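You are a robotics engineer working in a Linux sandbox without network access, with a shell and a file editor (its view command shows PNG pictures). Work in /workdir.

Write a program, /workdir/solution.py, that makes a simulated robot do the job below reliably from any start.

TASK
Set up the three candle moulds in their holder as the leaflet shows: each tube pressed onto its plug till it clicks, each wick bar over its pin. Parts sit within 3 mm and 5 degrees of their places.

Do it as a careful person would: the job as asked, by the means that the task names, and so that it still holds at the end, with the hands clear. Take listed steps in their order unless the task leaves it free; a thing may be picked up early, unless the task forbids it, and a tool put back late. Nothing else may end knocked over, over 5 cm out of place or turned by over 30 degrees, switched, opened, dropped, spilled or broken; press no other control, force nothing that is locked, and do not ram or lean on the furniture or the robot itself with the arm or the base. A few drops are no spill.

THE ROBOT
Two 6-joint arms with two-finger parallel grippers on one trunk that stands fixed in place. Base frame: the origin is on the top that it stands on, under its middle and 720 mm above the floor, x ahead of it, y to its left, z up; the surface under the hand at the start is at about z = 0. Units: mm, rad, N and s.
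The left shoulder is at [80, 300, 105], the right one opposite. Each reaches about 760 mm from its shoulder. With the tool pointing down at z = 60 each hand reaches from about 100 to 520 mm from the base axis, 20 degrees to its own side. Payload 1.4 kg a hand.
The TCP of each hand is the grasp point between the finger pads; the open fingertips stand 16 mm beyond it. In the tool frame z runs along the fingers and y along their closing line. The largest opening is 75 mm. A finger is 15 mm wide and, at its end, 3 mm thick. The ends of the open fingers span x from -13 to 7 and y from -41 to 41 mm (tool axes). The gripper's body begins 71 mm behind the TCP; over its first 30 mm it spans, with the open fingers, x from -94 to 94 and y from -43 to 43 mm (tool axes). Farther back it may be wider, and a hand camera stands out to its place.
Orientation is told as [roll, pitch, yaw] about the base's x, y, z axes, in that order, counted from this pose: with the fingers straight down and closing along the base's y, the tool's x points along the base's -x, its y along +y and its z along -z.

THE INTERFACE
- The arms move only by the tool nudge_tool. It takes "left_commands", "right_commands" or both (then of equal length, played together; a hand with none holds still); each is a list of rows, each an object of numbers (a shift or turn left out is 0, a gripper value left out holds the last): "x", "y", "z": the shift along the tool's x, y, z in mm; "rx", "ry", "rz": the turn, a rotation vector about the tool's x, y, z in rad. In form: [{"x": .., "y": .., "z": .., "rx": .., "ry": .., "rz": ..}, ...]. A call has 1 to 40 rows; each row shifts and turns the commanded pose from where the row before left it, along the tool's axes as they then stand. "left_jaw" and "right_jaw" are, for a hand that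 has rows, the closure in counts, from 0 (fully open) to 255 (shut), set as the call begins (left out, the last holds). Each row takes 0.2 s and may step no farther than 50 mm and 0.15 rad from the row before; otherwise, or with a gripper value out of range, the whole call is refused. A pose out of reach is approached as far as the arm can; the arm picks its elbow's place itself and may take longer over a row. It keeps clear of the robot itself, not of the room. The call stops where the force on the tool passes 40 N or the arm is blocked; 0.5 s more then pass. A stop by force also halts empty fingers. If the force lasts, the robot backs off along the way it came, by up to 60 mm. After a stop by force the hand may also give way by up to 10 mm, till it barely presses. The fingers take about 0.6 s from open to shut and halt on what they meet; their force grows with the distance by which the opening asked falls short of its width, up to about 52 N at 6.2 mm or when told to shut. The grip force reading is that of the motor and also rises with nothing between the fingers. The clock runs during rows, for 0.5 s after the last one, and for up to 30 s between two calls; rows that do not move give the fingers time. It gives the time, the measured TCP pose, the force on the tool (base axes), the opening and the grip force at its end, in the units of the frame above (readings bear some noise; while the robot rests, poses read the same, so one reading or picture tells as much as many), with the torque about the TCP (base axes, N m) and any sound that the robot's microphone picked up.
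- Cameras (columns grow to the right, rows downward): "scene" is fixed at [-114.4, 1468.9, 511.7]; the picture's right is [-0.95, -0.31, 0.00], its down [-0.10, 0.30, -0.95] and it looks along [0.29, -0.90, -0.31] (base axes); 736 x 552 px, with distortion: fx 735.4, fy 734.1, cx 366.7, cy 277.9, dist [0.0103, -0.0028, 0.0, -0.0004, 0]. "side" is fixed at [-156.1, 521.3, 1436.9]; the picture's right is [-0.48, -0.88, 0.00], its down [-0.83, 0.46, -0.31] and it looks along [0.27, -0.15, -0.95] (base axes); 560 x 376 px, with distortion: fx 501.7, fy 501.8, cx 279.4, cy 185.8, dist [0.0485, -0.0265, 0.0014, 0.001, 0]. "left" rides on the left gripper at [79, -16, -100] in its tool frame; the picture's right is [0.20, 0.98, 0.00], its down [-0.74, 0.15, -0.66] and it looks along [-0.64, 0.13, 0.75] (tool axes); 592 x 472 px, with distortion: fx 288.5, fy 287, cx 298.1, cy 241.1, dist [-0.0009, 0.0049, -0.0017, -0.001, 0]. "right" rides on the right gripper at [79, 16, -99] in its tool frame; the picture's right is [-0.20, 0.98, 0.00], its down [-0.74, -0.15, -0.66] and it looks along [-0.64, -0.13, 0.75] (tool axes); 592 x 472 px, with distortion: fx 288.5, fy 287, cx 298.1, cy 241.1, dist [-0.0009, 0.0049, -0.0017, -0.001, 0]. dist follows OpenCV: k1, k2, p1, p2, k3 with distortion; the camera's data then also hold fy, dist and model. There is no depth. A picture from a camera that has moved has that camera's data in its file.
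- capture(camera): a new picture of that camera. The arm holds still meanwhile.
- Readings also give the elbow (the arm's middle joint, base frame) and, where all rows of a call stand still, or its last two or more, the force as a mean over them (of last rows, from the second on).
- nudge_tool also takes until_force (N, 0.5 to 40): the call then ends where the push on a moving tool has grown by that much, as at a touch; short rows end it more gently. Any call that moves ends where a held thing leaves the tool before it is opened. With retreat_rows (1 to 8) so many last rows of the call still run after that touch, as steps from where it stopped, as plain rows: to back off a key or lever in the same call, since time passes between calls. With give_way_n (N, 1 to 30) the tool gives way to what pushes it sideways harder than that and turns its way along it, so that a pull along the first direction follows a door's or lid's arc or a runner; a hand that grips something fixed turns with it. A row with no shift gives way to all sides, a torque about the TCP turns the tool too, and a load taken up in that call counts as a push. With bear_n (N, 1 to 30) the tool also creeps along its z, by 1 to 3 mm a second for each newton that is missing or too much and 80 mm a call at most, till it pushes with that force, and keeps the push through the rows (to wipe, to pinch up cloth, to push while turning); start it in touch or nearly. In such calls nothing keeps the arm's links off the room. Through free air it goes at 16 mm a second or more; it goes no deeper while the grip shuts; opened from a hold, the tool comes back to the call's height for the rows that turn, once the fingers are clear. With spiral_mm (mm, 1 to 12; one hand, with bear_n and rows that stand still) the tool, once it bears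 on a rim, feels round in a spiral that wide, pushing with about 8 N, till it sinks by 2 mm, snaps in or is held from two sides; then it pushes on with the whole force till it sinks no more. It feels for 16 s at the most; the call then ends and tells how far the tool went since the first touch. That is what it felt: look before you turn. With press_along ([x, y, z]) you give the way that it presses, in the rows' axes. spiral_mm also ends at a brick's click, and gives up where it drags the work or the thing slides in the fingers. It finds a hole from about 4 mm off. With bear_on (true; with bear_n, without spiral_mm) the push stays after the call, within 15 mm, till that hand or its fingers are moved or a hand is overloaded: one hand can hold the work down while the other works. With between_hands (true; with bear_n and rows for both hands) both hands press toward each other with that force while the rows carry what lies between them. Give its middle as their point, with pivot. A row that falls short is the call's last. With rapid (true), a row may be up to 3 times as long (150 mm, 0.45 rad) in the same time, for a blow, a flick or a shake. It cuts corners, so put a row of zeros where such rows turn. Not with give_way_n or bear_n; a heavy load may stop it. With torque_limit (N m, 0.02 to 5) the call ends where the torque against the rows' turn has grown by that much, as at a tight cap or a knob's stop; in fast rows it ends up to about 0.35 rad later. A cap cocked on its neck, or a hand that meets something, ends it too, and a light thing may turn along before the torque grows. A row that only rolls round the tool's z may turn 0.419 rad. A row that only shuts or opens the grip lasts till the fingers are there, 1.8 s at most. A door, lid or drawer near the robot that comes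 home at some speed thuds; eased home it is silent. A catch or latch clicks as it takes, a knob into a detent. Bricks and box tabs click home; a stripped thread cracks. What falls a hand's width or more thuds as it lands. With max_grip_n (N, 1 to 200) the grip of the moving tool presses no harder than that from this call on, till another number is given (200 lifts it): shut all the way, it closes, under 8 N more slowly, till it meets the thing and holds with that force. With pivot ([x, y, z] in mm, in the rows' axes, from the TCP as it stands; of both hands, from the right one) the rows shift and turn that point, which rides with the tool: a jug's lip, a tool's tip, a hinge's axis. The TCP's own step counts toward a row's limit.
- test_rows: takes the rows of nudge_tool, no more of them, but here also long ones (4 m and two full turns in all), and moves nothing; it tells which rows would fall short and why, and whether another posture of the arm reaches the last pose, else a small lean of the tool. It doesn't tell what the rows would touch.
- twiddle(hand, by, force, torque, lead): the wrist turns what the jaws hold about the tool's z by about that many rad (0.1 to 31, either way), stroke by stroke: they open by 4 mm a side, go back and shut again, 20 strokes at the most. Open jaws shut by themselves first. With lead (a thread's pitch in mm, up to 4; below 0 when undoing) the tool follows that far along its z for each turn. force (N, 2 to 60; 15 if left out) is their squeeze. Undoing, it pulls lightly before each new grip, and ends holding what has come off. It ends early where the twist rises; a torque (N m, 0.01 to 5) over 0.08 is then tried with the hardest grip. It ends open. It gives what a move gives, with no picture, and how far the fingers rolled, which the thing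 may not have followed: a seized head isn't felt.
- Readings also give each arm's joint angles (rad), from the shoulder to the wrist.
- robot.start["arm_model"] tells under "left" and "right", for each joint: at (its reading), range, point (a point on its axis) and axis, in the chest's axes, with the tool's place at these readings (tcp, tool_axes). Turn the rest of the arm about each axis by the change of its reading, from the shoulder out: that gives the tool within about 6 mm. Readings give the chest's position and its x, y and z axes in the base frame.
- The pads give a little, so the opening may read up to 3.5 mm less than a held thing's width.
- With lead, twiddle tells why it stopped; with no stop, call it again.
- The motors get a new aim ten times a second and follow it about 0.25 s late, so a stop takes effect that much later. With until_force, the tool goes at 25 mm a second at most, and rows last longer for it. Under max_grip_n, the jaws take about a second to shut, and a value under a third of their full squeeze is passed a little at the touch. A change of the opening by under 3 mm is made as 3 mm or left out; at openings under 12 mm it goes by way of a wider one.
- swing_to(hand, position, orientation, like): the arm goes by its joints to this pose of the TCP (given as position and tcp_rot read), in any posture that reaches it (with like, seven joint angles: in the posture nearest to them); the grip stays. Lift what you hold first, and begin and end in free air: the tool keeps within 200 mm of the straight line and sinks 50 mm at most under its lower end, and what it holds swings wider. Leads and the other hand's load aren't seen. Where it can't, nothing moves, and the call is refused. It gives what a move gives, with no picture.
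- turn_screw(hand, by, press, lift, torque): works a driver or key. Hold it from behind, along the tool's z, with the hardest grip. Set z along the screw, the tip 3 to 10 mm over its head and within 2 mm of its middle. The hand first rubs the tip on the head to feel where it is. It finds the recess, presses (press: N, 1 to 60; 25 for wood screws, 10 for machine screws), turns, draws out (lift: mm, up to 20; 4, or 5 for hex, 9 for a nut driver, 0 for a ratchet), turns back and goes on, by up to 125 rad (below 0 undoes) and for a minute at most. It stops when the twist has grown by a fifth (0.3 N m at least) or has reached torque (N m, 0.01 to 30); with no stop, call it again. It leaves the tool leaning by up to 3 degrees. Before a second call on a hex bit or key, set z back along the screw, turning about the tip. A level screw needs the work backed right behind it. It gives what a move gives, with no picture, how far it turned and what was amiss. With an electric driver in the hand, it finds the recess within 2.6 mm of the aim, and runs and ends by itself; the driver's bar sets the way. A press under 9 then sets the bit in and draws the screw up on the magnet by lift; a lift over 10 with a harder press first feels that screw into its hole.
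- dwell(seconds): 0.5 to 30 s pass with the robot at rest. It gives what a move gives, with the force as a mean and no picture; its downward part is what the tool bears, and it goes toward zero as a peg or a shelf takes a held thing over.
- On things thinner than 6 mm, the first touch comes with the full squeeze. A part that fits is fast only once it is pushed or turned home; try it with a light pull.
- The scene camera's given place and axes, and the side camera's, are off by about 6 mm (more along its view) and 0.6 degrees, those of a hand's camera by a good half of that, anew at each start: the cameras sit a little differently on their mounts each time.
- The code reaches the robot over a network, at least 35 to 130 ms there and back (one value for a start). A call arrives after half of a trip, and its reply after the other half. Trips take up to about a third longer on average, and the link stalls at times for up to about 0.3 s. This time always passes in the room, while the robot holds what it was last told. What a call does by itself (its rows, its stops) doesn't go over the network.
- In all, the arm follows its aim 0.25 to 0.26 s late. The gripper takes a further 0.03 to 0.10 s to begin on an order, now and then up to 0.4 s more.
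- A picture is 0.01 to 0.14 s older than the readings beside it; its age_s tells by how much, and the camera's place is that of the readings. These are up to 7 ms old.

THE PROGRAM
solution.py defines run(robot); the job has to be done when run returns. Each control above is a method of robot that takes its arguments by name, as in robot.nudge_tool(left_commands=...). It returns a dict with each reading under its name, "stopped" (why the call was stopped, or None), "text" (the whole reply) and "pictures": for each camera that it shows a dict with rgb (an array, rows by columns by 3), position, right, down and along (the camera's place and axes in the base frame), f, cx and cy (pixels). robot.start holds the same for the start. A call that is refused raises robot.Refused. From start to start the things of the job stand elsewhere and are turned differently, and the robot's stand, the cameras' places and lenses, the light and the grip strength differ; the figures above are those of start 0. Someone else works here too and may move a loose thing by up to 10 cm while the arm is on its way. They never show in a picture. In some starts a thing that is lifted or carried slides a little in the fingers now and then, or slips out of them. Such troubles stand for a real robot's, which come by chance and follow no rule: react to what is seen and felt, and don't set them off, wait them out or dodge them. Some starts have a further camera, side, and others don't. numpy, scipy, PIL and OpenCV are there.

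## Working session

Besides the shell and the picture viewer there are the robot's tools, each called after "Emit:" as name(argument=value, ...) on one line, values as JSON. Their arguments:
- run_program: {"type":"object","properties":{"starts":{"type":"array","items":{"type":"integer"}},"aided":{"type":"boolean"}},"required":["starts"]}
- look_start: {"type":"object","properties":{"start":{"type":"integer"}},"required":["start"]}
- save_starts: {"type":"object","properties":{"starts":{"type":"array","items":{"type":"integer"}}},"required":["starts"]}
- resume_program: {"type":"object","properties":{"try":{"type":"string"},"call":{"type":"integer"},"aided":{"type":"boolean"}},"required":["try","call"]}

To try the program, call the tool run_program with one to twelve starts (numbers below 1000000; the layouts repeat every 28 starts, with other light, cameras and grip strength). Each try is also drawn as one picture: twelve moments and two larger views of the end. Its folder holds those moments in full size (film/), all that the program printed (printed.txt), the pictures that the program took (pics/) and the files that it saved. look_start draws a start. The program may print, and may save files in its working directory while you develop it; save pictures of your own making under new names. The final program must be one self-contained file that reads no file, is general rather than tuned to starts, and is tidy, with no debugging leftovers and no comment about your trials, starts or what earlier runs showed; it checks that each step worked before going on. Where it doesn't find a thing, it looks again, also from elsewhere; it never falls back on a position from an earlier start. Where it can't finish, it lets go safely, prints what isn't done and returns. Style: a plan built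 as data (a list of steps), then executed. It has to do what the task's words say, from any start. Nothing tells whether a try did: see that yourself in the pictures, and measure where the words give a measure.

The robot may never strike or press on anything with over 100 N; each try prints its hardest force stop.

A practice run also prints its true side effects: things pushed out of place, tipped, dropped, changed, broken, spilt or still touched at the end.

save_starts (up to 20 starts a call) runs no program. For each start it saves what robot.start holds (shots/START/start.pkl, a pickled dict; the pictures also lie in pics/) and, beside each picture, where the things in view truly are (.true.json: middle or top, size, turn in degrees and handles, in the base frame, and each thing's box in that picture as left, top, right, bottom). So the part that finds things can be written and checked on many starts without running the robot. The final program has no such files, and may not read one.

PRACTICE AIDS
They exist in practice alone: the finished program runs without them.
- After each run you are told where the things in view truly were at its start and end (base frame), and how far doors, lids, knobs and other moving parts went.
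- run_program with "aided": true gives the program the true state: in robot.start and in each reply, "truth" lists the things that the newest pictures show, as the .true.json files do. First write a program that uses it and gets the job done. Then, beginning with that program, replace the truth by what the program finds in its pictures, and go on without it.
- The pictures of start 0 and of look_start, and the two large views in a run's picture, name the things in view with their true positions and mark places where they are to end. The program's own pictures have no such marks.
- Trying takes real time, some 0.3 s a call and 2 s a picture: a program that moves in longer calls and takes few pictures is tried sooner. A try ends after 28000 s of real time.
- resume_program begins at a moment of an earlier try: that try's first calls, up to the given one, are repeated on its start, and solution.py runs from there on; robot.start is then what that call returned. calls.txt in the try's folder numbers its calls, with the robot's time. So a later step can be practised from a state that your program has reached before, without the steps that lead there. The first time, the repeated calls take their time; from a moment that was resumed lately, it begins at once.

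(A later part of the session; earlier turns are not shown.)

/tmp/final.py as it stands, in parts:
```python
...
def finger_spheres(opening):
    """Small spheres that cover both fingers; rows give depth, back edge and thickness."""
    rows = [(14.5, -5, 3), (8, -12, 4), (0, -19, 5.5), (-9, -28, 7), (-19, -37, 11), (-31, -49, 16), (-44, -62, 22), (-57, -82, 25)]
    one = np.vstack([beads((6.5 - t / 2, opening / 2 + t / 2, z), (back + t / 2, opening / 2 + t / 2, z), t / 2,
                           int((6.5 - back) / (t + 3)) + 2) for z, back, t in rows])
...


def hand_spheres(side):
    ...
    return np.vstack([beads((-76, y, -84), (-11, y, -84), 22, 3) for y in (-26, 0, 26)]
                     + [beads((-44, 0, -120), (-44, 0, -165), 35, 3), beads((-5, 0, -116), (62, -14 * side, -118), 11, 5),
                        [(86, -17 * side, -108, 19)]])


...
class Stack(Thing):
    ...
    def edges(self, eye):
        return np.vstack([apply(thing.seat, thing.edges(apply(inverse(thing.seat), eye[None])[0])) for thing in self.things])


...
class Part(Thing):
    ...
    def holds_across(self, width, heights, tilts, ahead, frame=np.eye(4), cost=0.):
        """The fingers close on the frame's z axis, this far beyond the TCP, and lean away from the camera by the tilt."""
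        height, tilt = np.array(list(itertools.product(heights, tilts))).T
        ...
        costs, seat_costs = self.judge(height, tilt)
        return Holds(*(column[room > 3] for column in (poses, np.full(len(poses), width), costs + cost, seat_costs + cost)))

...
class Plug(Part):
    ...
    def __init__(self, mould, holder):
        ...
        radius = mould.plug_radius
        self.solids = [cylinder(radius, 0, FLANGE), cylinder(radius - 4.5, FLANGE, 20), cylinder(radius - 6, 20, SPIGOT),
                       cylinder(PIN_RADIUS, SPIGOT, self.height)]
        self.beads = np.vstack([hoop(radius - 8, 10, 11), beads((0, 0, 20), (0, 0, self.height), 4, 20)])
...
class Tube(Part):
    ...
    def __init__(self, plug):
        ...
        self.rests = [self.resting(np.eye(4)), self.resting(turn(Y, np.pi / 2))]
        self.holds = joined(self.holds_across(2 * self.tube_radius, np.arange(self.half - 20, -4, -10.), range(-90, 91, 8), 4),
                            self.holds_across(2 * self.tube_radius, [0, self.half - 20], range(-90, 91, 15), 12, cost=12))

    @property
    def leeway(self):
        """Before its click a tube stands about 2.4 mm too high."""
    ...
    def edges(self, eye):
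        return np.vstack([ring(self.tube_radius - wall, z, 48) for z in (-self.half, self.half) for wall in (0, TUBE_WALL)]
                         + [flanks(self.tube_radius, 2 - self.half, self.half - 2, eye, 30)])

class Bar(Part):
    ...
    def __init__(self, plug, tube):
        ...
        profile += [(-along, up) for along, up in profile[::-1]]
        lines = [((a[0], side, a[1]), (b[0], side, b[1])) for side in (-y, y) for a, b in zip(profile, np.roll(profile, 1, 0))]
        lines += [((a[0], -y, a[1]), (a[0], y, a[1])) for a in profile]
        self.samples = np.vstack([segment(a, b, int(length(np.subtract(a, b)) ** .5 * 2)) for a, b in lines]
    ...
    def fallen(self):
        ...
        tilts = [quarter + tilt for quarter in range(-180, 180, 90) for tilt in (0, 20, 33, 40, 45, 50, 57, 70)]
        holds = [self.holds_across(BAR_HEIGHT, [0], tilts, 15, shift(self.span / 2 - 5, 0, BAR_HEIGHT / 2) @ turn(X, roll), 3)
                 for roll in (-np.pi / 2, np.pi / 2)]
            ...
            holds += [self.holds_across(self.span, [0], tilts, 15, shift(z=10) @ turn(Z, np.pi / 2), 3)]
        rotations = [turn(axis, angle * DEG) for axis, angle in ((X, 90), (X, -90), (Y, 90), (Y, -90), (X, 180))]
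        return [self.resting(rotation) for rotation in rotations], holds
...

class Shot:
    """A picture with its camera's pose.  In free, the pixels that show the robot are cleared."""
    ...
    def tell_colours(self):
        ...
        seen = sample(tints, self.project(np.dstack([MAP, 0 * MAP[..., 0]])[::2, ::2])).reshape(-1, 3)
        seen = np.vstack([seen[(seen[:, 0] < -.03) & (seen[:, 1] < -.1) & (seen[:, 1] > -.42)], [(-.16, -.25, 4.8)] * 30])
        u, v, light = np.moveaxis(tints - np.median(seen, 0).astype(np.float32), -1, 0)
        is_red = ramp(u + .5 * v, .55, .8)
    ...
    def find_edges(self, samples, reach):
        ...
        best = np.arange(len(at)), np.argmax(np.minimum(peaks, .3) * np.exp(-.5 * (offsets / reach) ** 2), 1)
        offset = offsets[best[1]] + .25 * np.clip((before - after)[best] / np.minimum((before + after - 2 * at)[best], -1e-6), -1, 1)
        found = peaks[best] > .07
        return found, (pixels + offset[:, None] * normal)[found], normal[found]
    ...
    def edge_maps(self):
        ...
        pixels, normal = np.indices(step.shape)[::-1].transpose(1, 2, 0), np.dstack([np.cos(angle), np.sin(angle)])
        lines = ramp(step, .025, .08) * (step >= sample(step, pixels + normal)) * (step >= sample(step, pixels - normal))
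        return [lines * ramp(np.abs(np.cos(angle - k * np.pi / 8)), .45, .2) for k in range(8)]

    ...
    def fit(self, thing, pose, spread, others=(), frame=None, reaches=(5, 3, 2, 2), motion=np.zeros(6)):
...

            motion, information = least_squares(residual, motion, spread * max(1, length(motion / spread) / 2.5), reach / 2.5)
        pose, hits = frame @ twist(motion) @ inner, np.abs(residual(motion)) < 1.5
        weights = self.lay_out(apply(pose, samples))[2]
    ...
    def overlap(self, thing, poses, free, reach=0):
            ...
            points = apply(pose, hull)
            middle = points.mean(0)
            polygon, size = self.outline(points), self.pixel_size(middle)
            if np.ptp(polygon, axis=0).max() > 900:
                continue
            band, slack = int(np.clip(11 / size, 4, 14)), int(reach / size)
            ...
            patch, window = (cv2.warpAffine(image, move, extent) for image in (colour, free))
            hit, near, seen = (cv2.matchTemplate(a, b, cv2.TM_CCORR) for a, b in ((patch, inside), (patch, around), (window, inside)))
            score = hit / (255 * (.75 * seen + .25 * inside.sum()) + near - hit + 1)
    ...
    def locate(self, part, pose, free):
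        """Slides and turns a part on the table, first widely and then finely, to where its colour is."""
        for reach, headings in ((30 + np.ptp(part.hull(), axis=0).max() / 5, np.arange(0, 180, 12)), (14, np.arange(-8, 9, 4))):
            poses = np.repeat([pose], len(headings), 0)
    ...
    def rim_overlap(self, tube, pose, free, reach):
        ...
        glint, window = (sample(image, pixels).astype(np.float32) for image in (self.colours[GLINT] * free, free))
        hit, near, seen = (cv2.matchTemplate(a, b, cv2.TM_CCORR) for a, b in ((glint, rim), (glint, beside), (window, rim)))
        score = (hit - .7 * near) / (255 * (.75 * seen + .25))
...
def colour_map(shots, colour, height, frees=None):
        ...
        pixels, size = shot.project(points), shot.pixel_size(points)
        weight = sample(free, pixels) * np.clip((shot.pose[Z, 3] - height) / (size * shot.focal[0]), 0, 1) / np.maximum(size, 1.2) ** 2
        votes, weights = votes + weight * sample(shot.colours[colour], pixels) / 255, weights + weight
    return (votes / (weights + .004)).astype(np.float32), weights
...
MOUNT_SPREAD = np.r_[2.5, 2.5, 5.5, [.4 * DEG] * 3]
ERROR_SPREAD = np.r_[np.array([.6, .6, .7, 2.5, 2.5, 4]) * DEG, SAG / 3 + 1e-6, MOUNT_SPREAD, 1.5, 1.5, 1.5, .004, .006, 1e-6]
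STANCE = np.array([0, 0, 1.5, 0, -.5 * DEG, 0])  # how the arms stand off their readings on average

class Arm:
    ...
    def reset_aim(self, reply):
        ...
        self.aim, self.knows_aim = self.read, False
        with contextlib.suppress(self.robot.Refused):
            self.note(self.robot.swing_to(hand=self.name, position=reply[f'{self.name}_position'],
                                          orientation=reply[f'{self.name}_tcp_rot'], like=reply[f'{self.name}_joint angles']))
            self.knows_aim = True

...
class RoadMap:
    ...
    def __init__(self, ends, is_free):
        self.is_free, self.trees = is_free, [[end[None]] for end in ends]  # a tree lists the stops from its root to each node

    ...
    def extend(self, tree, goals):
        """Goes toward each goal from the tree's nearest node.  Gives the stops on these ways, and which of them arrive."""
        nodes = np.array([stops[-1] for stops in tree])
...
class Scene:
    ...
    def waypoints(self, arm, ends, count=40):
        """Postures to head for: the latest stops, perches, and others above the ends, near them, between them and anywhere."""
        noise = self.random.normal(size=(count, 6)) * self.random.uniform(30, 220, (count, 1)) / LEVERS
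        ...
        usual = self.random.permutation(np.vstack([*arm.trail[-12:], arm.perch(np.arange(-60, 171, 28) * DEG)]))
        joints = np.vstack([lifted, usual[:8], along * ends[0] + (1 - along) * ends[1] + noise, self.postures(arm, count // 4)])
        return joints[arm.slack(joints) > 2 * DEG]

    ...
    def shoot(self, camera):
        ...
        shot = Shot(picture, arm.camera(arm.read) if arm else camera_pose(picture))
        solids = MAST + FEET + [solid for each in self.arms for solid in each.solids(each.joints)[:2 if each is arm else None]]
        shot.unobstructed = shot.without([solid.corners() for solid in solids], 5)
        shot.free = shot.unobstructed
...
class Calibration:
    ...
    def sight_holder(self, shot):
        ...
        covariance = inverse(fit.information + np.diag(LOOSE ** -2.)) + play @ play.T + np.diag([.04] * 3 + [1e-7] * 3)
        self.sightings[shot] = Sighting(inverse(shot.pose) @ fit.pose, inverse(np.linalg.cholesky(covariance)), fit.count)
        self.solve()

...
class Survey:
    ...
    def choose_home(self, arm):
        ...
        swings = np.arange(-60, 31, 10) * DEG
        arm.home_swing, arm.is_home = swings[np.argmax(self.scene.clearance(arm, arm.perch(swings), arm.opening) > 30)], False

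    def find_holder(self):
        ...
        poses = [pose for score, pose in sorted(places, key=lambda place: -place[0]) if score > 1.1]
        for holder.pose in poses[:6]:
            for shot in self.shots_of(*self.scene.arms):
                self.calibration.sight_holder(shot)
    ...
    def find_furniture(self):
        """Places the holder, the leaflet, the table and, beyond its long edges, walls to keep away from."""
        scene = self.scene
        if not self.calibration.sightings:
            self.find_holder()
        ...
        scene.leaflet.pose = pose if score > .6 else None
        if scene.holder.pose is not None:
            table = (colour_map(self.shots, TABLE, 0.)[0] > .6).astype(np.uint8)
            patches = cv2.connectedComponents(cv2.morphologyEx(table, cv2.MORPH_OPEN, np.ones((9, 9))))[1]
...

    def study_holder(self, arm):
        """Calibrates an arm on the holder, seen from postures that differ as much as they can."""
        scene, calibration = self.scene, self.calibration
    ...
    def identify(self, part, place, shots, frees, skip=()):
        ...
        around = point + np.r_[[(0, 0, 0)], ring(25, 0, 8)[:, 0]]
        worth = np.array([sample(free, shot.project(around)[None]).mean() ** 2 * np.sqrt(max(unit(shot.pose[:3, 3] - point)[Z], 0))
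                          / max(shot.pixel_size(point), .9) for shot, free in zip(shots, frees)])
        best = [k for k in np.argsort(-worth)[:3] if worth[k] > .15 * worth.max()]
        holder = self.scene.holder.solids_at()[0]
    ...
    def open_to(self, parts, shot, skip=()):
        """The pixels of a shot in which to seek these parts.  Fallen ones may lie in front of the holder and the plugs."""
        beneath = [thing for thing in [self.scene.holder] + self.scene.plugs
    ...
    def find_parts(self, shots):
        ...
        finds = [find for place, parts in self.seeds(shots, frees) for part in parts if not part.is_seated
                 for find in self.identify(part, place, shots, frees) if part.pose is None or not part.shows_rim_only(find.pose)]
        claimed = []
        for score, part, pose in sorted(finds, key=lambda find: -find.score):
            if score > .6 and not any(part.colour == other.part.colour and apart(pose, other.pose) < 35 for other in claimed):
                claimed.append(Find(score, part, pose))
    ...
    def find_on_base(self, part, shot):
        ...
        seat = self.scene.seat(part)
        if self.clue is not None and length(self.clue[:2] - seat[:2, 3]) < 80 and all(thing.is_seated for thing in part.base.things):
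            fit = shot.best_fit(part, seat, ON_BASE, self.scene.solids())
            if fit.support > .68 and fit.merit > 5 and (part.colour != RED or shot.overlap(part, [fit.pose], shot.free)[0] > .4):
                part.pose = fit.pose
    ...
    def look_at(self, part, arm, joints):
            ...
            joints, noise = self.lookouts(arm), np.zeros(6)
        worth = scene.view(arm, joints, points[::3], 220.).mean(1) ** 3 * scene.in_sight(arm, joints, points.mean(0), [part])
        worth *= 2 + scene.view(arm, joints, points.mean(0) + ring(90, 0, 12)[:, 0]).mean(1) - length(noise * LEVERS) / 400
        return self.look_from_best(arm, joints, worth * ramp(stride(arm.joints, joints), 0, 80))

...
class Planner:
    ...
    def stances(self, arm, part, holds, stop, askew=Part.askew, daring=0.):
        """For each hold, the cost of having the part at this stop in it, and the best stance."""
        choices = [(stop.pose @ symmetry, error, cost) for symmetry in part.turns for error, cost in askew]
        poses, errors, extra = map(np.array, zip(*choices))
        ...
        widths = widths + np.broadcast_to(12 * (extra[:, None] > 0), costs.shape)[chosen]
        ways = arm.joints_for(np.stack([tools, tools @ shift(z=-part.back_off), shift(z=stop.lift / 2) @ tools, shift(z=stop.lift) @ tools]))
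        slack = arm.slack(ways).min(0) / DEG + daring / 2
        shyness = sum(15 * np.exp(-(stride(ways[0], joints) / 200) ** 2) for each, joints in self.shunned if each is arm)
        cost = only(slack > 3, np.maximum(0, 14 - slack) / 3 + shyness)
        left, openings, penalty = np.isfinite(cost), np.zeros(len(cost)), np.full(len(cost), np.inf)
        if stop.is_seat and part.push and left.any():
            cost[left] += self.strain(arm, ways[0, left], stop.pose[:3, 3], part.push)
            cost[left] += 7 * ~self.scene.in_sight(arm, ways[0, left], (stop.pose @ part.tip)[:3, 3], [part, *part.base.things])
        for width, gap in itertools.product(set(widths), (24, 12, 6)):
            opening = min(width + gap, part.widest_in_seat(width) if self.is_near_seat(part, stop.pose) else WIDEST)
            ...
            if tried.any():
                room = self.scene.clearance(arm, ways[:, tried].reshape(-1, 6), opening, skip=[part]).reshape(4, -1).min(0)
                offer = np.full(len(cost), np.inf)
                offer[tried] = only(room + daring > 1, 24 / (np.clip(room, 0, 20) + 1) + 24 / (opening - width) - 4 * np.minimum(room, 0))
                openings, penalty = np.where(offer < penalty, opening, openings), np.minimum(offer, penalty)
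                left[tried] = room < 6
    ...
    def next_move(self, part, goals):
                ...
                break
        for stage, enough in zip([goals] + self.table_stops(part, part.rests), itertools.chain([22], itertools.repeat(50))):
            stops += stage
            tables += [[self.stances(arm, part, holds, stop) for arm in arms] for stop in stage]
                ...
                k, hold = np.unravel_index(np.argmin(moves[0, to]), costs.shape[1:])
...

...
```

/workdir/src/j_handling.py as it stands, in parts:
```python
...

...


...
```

```bash
cd /workdir; cp -r src bak/src_i; cat > /tmp/e.py <<'E'
import sys;sys.path.insert(0,'/workdir/dev')
from ed import *
b,c,d,e,f,g,h,i,j,k='b_robot.py c_things.py d_vision.py e_arm.py f_scene.py g_survey.py h_survey.py i_planner.py j_handling.py k_job.py'.split()
sub(b,"(-19, -37, 11), (-31, -49, 16),","(-19, -37, 11),\n            (-31, -49, 16),")
sub(b,"""35, 3), beads((-5, 0, -116), (62, -14 * side, -118), 11, 5),
                        [(86,""","""35, 3),
                        beads((-5, 0, -116), (62, -14 * side, -118), 11, 5), [(86,""")
sub(c,"eye[None])[0])) for thing in self.things])","eye[None])[0]))\n                          for thing in self.things])")
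sub(c,'''"""The fingers close on the frame's z axis, this far beyond the TCP, and lean away from the camera by the tilt."""''','''"""The fingers close on the frame's z axis, this far ahead of the TCP, and lean from the camera by the tilt."""''')
sub(c,"""        return Holds(*(column[room > 3] for column in (poses, np.full(len(poses), width), costs + cost, seat_costs + cost)))""",
"""        columns = poses, np.full(len(poses), width), costs + cost, seat_costs + cost
        return Holds(*(column[room > 3] for column in columns))""")
sub(c,"""FLANGE, 20), cylinder(radius - 6, 20, SPIGOT),
                       cylinder(PIN""","""FLANGE, 20),
                       cylinder(radius - 6, 20, SPIGOT), cylinder(PIN""")
block(c,"        self.holds = joined(self.holds_across(2 * self.tube_radius","\n    @property","""        width, top = 2 * self.tube_radius, self.half - 20
        self.holds = joined(self.holds_across(width, np.arange(top, -4, -10.), range(-90, 91, 8), 4),
                            self.holds_across(width, [0, top], range(-90, 91, 15), 12, cost=12))
""")
sub(c,"""        return np.vstack([ring(self.tube_radius - wall, z, 48) for z in (-self.half, self.half) for wall in (0, TUBE_WALL)]
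                         + [flanks(""","""        rims = [ring(self.tube_radius - wall, z, 48) for z in (-self.half, self.half) for wall in (0, TUBE_WALL)]
        return np.vstack(rims + [flanks(""")
sub(c,"(b[0], side, b[1])) for side in (-y, y) for a, b","(b[0], side, b[1]))\n                 for side in (-y, y) for a, b")
block(c,"        holds = [self.holds_across(BAR_HEIGHT, [0]","        rotations = [","""        end = self.span / 2
        ways = [(BAR_HEIGHT, shift(end - 5, 0, BAR_HEIGHT / 2) @ turn(X, roll)) for roll in (-np.pi / 2, np.pi / 2)]
        ways += [(BAR_WIDTH, shift(x, 0, z)) for x, z in ((9 - end, 10), (0, 12), (end - 9, 10))]
        if self.fits_lengthwise:
            ways += [(self.span, shift(z=10) @ turn(Z, np.pi / 2))]
        holds = [self.holds_across(width, [0], tilts, 15, frame, 3) for width, frame in ways]
""")
sub(d,"""        seen = np.vstack([seen[(seen[:, 0] < -.03) & (seen[:, 1] < -.1) & (seen[:, 1] > -.42)], [(-.16, -.25, 4.8)] * 30])
""","""        is_green = (seen[:, 0] < -.03) & (seen[:, 1] < -.1) & (seen[:, 1] > -.42)
        seen = np.vstack([seen[is_green], [(-.16, -.25, 4.8)] * 30])
""")
sub(d,"""        offset = offsets[best[1]] + .25 * np.clip((before - after)[best] / np.minimum((before + after - 2 * at)[best], -1e-6), -1, 1)
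""","""        curvature = np.minimum((before + after - 2 * at)[best], -1e-6)
        offset = offsets[best[1]] + .25 * np.clip((before - after)[best] / curvature, -1, 1)
""")
sub(d,"""        lines = ramp(step, .025, .08) * (step >= sample(step, pixels + normal)) * (step >= sample(step, pixels - normal))
""","""        is_crest = (step >= sample(step, pixels + normal)) & (step >= sample(step, pixels - normal))
        lines = ramp(step, .025, .08) * is_crest
""")
sub(d,"""            motion, information = least_squares(residual, motion, spread * max(1, length(motion / spread) / 2.5), reach / 2.5)
""","""            widened = spread * max(1, length(motion / spread) / 2.5)
            motion, information = least_squares(residual, motion, widened, reach / 2.5)
""")
sub(d,"(cv2.matchTemplate(a, b, cv2.TM_CCORR) for a, b in ((patch, inside), (patch, around), (window, inside)))","correlate(patch, inside), correlate(patch, around), correlate(window, inside)")
sub(d,"(cv2.matchTemplate(a, b, cv2.TM_CCORR) for a, b in ((glint, rim), (glint, beside), (window, rim)))","correlate(glint, rim), correlate(glint, beside), correlate(window, rim)")
sub(d,"class Shot:",'''def correlate(image, pattern):
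    return cv2.matchTemplate(image, pattern, cv2.TM_CCORR)


class Shot:''')
sub(d,"""        for reach, headings in ((30 + np.ptp(part.hull(), axis=0).max() / 5, np.arange(0, 180, 12)), (14, np.arange(-8, 9, 4))):""",
"""        size = np.ptp(part.hull(), axis=0).max()
        for reach, headings in ((30 + size / 5, np.arange(0, 180, 12)), (14, np.arange(-8, 9, 4))):""")
sub(d,"""        weight = sample(free, pixels) * np.clip((shot.pose[Z, 3] - height) / (size * shot.focal[0]), 0, 1) / np.maximum(size, 1.2) ** 2
""","""        steepness = np.clip((shot.pose[Z, 3] - height) / (size * shot.focal[0]), 0, 1)
        weight = sample(free, pixels) * steepness / np.maximum(size, 1.2) ** 2
""")
sub(e,"MOUNT_SPREAD, 1.5, 1.5, 1.5,","MOUNT_SPREAD,\n                     1.5, 1.5, 1.5,")
sub(e,"# how the arms stand off their readings on average","# the arms' usual offset from their readings")
sub(e,"""        with contextlib.suppress(self.robot.Refused):
            self.note(self.robot.swing_to(hand=self.name, position=reply[f'{self.name}_position'],
                                          orientation=reply[f'{self.name}_tcp_rot'], like=reply[f'{self.name}_joint angles']))
""","""        position, orientation, joints = (reply[f'{self.name}_{key}'] for key in ('position', 'tcp_rot', 'joint angles'))
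        with contextlib.suppress(self.robot.Refused):
            self.note(self.robot.swing_to(hand=self.name, position=position, orientation=orientation, like=joints))
""")
sub(f,"""        self.is_free, self.trees = is_free, [[end[None]] for end in ends]  # a tree""","""        self.is_free = is_free
        self.trees = [[end[None]] for end in ends]  # a tree""")
sub(f,'''"""Goes toward each goal from the tree's nearest node.  Gives the stops on these ways, and which of them arrive."""''','''"""Goes toward each goal from the tree's nearest node.  Gives the stops on these ways, and which arrive."""''')
sub(f,'''"""Postures to head for: the latest stops, perches, and others above the ends, near them, between them and anywhere."""''','''"""Postures to head for: recent stops, perches, and others above, near and between the ends, or anywhere."""''')
sub(f,"""        joints = np.vstack([lifted, usual[:8], along * ends[0] + (1 - along) * ends[1] + noise, self.postures(arm, count // 4)])
""","""        near = along * ends[0] + (1 - along) * ends[1] + noise
        joints = np.vstack([lifted, usual[:8], near, self.postures(arm, count // 4)])
""")
sub(f,"""        solids = MAST + FEET + [solid for each in self.arms for solid in each.solids(each.joints)[:2 if each is arm else None]]
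        shot.unobstructed = shot.without([solid.corners() for solid in solids], 5)""","""        limbs = [solid for each in self.arms for solid in each.solids(each.joints)[:2 if each is arm else None]]
        shot.unobstructed = shot.without([solid.corners() for solid in MAST + FEET + limbs], 5)""")
sub(g,"""        self.sightings[shot] = Sighting(inverse(shot.pose) @ fit.pose, inverse(np.linalg.cholesky(covariance)), fit.count)
""","""        whitening = inverse(np.linalg.cholesky(covariance))
        self.sightings[shot] = Sighting(inverse(shot.pose) @ fit.pose, whitening, fit.count)
""")
sub(h,"""        arm.home_swing, arm.is_home = swings[np.argmax(self.scene.clearance(arm, arm.perch(swings), arm.opening) > 30)], False
""","""        is_roomy = self.scene.clearance(arm, arm.perch(swings), arm.opening) > 30
        arm.home_swing, arm.is_home = swings[np.argmax(is_roomy)], False
""")
sub(h,"""        for holder.pose in poses[:6]:
""","""        for pose in poses[:6]:
            holder.pose = pose
""")
block(h,"        if scene.holder.pose is not None:\n            table =","\n    def study_holder","""        frame = scene.holder.pose
        if frame is not None:
            table = (colour_map(self.shots, TABLE, 0.)[0] > .6).astype(np.uint8)
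            patches = cv2.connectedComponents(cv2.morphologyEx(table, cv2.MORPH_OPEN, np.ones((9, 9))))[1]
            cells = MAP[patches == 1 + np.argmax(np.bincount(patches.ravel())[1:])]
            low, high = np.percentile((cells - frame[:2, 3]) @ frame[:2, :2], [.3, 99.7], axis=0)
            scene.table = box((*low, -50), (*high, 0)).at(frame)
            scene.walls = [box((-2e3, y, -1e3), (2e3, y + 500, 2e3)).at(frame) for y in (low[Y] - 530, high[Y] + 30)]
""")
sub(h,""".mean() ** 2 * np.sqrt(max(unit(shot.pose[:3, 3] - point)[Z], 0))
                          / max(shot.pixel_size(point), .9) for shot, free in zip(shots, frees)])""",""".mean() ** 2
                          * np.sqrt(max(unit(shot.pose[:3, 3] - point)[Z], 0)) / max(shot.pixel_size(point), .9)
                          for shot, free in zip(shots, frees)])""")
sub(h,'''"""The pixels of a shot in which to seek these parts.  Fallen ones may lie in front of the holder and the plugs."""''','''"""The pixels of a shot in which to seek these parts.  Fallen ones may lie in front of holder and plugs."""''')
sub(h,"for find in self.identify(part, place, shots, frees) if part.pose is None","for find in self.identify(part, place, shots, frees)\n                 if part.pose is None")
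sub(h,"""            if score > .6 and not any(part.colour == other.part.colour and apart(pose, other.pose) < 35 for other in claimed):""",
"""            is_taken = any(part.colour == other.part.colour and apart(pose, other.pose) < 35 for other in claimed)
            if score > .6 and not is_taken:""")
sub(h,"""        if self.clue is not None and length(self.clue[:2] - seat[:2, 3]) < 80 and all(thing.is_seated for thing in part.base.things):""",
"""        is_near = self.clue is not None and length(self.clue[:2] - seat[:2, 3]) < 80
        if is_near and all(thing.is_seated for thing in part.base.things):""")
sub(h,"""            if fit.support > .68 and fit.merit > 5 and (part.colour != RED or shot.overlap(part, [fit.pose], shot.free)[0] > .4):""",
"""            has_colour = part.colour != RED or shot.overlap(part, [fit.pose], shot.free)[0] > .4
            if fit.support > .68 and fit.merit > 5 and has_colour:""")
block(h,"        worth = scene.view(arm, joints, points[::3], 220.)","        return self.look_from_best(arm, joints, worth * ramp","""        middle = points.mean(0)
        worth = scene.view(arm, joints, points[::3], 220.).mean(1) ** 3 * scene.in_sight(arm, joints, middle, [part])
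        worth *= 2 + scene.view(arm, joints, middle + ring(90, 0, 12)[:, 0]).mean(1) - length(noise * LEVERS) / 400
""")
sub(i,"""        ways = arm.joints_for(np.stack([tools, tools @ shift(z=-part.back_off), shift(z=stop.lift / 2) @ tools, shift(z=stop.lift) @ tools]))
""","""        ways = arm.joints_for(np.stack([tools, tools @ shift(z=-part.back_off),
                                        shift(z=stop.lift / 2) @ tools, shift(z=stop.lift) @ tools]))
""")
sub(i,"/ 200) ** 2) for each, joints in self.shunned","/ 200) ** 2)\n                      for each, joints in self.shunned")
sub(i,"""            cost[left] += self.strain(arm, ways[0, left], stop.pose[:3, 3], part.push)
            cost[left] += 7 * ~self.scene.in_sight(arm, ways[0, left], (stop.pose @ part.tip)[:3, 3], [part, *part.base.things])
""","""            sees_tip = scene.in_sight(arm, ways[0, left], (stop.pose @ part.tip)[:3, 3], [part, *part.base.things])
            cost[left] += self.strain(arm, ways[0, left], stop.pose[:3, 3], part.push) + 7 * ~sees_tip
""")
sub(i,"""        choices = [(stop.pose @ symmetry, error, cost)""","""        scene = self.scene
        choices = [(stop.pose @ symmetry, error, cost)""")
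sub(i,"room = self.scene.clearance(arm, ways[:, tried]","room = scene.clearance(arm, ways[:, tried]")
sub(i,"""                offer = np.full(len(cost), np.inf)
                offer[tried] = only(room + daring > 1, 24 / (np.clip(room, 0, 20) + 1) + 24 / (opening - width) - 4 * np.minimum(room, 0))
""","""                tightness = 24 / (np.clip(room, 0, 20) + 1) + 24 / (opening - width) - 4 * np.minimum(room, 0)
                offer = np.full(len(cost), np.inf)
                offer[tried] = only(room + daring > 1, tightness)
""")
sub(i,"""        for stage, enough in zip([goals] + self.table_stops(part, part.rests), itertools.chain([22], itertools.repeat(50))):
""","""        for stage in [goals] + self.table_stops(part, part.rests):
""")
sub(i,"if total[0] < easiest + enough or easiest == np.inf:","if total[0] < easiest + (22 if stage is goals else 50) or easiest == np.inf:")
sub(i,"""                best = Move(arms[k], holds.poses[hold], holds.widths[hold], tables[0][k][1][hold], tables[to][k][1][hold], stops[to])
""","""                source, target = (tables[end][k][1][hold] for end in (0, to))
                best = Move(arms[k], holds.poses[hold], holds.widths[hold], source, target, stops[to])
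""")
block(j,"FEELERS = ","\n\ndef mm_deg","""# Where to try a part that does not go in: in the middle at first, then on a widening spiral.
FEELERS = [(0, 0)] * 3 + [.5 * (k + 2) ** .5 * np.array([np.cos(2.4 * k), np.sin(2.4 * k)]) for k in range(13)]
# A tilt that goes round, under which a disc centres itself in a hole.
ROCKING = np.array([turn(Z, angle) @ turn(X, min(1, angle / 1.5, (10 - angle) / 3) * 2.5 * DEG) @ turn(Z, -angle)
                    for angle in np.linspace(0, 10, 61)])
""")
sub(j,"""        held = shot.arm.held
        others = self.scene.solids(getattr(thing, 'things', [thing])) + (held.solids_at(shot.tool @ held.grip) if held else [])
""","""        held, others = shot.arm.held, self.scene.solids(getattr(thing, 'things', [thing]))
        if held:
            others += held.solids_at(shot.tool @ held.grip)
""")
sub(j,'''"""Finds how the part sits between the fingers.  That it has slid down or swung is believed only on good grounds."""''','''"""Finds how the part sits between the fingers.  That it has slid or swung is believed only on good grounds."""''')
sub(j,"(5, 3, 2)) for drop in range(5, 41, 5)]","(5, 3, 2))\n                    for drop in range(5, 41, 5)]")
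sub(j,"""        spread = IN_SEAT if self.planner.is_near_seat(part, pose) else PROPPED / 2 if part.is_propped(pose) else NEARLY_KNOWN
""","""        spread = PROPPED / 2 if part.is_propped(pose) else NEARLY_KNOWN
        spread = IN_SEAT if self.planner.is_near_seat(part, pose) else spread
""")
sub(j,"near = [other for other in scene.parts if other is not part","near = [other for other in scene.parts\n                if other is not part")
sub(j,'''"""Lines the held part up and lowers it lightly, again and again until it enters.  Gives its pose in the seat."""''','''"""Lines the held part up and lowers it lightly until it enters.  Gives its pose in the seat."""''')
sub(j,'''"""Aims below the seat by as much as the joints give under a growing force along the tube, and lets go after the click.''','''"""Aims below the seat by as much as the joints give under a growing push, and lets go after the click.''')
sub(k,'''"""Tries a step, each time with empty hands, until it works or its tries are used up.  No fault ends the job unsafely."""''','''"""Tries a step, each time with empty hands, until it works or its tries are used up."""''')
E
python3 /tmp/e.py && python3 dev/final.py /tmp/final.py; cat dev/rp.py; sh dev/mk.sh x3
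```

```text
unused: ['_', 'run']
2198 lines; longest 120 ; over 130: 0 ; over 120: 0
prints: ['print(f\'Trouble in the step "{step.aim}": {trouble}\')', "print('Not done:', '; '.join(step.aim for step in plan[:-1] or plan))", "print('The three moulds are set up.')"]
"""Replays a run through the very solution.py that made it, and keeps every fit."""
import sys,glob,pickle,types,io,contextlib,numpy as np,cv2
sys.path.insert(0,'/workdir/dev')
from ld import Replay,End,save,sheet,label
def replay(run,stop=10**9):
    d=sorted(glob.glob(f'/workdir/runs/{run}*'))[0];m=types.ModuleType('old');exec(open(d+'/solution.py').read(),m.__dict__)
    r=Replay(run,stop);fits=[];box={}
    class R(m.Recorder): pass
    rec=R(r);fit0=m.Shot.fit;init0=m.Survey.__init__
    def fit(self,thing,pose,*a,**k):
        f=fit0(self,thing,pose,*a,**k);fits.append((r.i,self,thing,pose,a,k,f));return f
    def init(self,scene): init0(self,scene);box['sv']=self
    m.Shot.fit=fit;m.Survey.__init__=init
    with contextlib.redirect_stdout(io.StringIO()):
        try: m.body(rec)
        except End: pass
        except Exception as e: box['error']=e
    m.Shot.fit=fit0
    return m,box['sv'],fits
def draw(m,shot,items,k=2,crop=None):
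    im=cv2.resize(shot.rgb,None,fx=k,fy=k,interpolation=cv2.INTER_CUBIC)
    for thing,pose,others in items:
        sm=shot.visible_edges(thing,pose,others)
        for u in shot.project(m.apply(pose,sm[:,0])): cv2.circle(im,tuple(np.round((u+.5)*k-.5).astype(int).tolist()),1,(0,255,255),-1)
    return im if crop is None else im[crop[1]*k:crop[3]*k,crop[0]*k:crop[2]*k]
```

```bash
cd /workdir; cat > dev/same.py <<'E'
import sys,types;sys.path.insert(0,'/workdir/dev')
from ld import *
from multiprocessing import Pool
def one(run):
    m=types.ModuleType('f');exec(open('/tmp/final.py').read(),m.__dict__);worst=[0]
    class R(Replay):
        def __getattr__(s,name):
            call=Replay.__getattr__(s,name)
            def f(**kw):
                r=call(**kw)
                for key,v in kw.items():
                    if key.endswith('commands'):
                        a,b=(np.array([list(x.values()) for x in rows]) for rows in (v,s.log[s.i][1][key]))
                        worst[0]=max(worst[0],np.abs(a-b).max() if a.shape==b.shape else 999)
                return r
            return f
    r=R(run)
    try: m.run(r)
    except End: pass
    return run,r.i,len(r.log)-1,worst[0]
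with Pool(2) as p: print(p.map(one,sys.argv[1:]))
E
OMP_NUM_THREADS=1 python3 dev/same.py 030_start75 030_start80 && python3 dev/final.py
```

```text
Trouble in the step "press the stout tube onto its plug": the stout tube has slipped out of the fingers
Trouble in the step "lay the short bar over its pin": the short bar is not seen where it should be
The three moulds are set up.
The three moulds are set up.
[('030_start75', 415, 415, 0), ('030_start80', 416, 416, 0)]
unused: ['_', 'run']
2198 lines; longest 120 ; over 130: 0 ; over 120: 0
prints: ['print(f\'Trouble in the step "{step.aim}": {trouble}\')', "print('Not done:', '; '.join(step.aim for step in plan[:-1] or plan))", "print('The three moulds are set up.')"]
```

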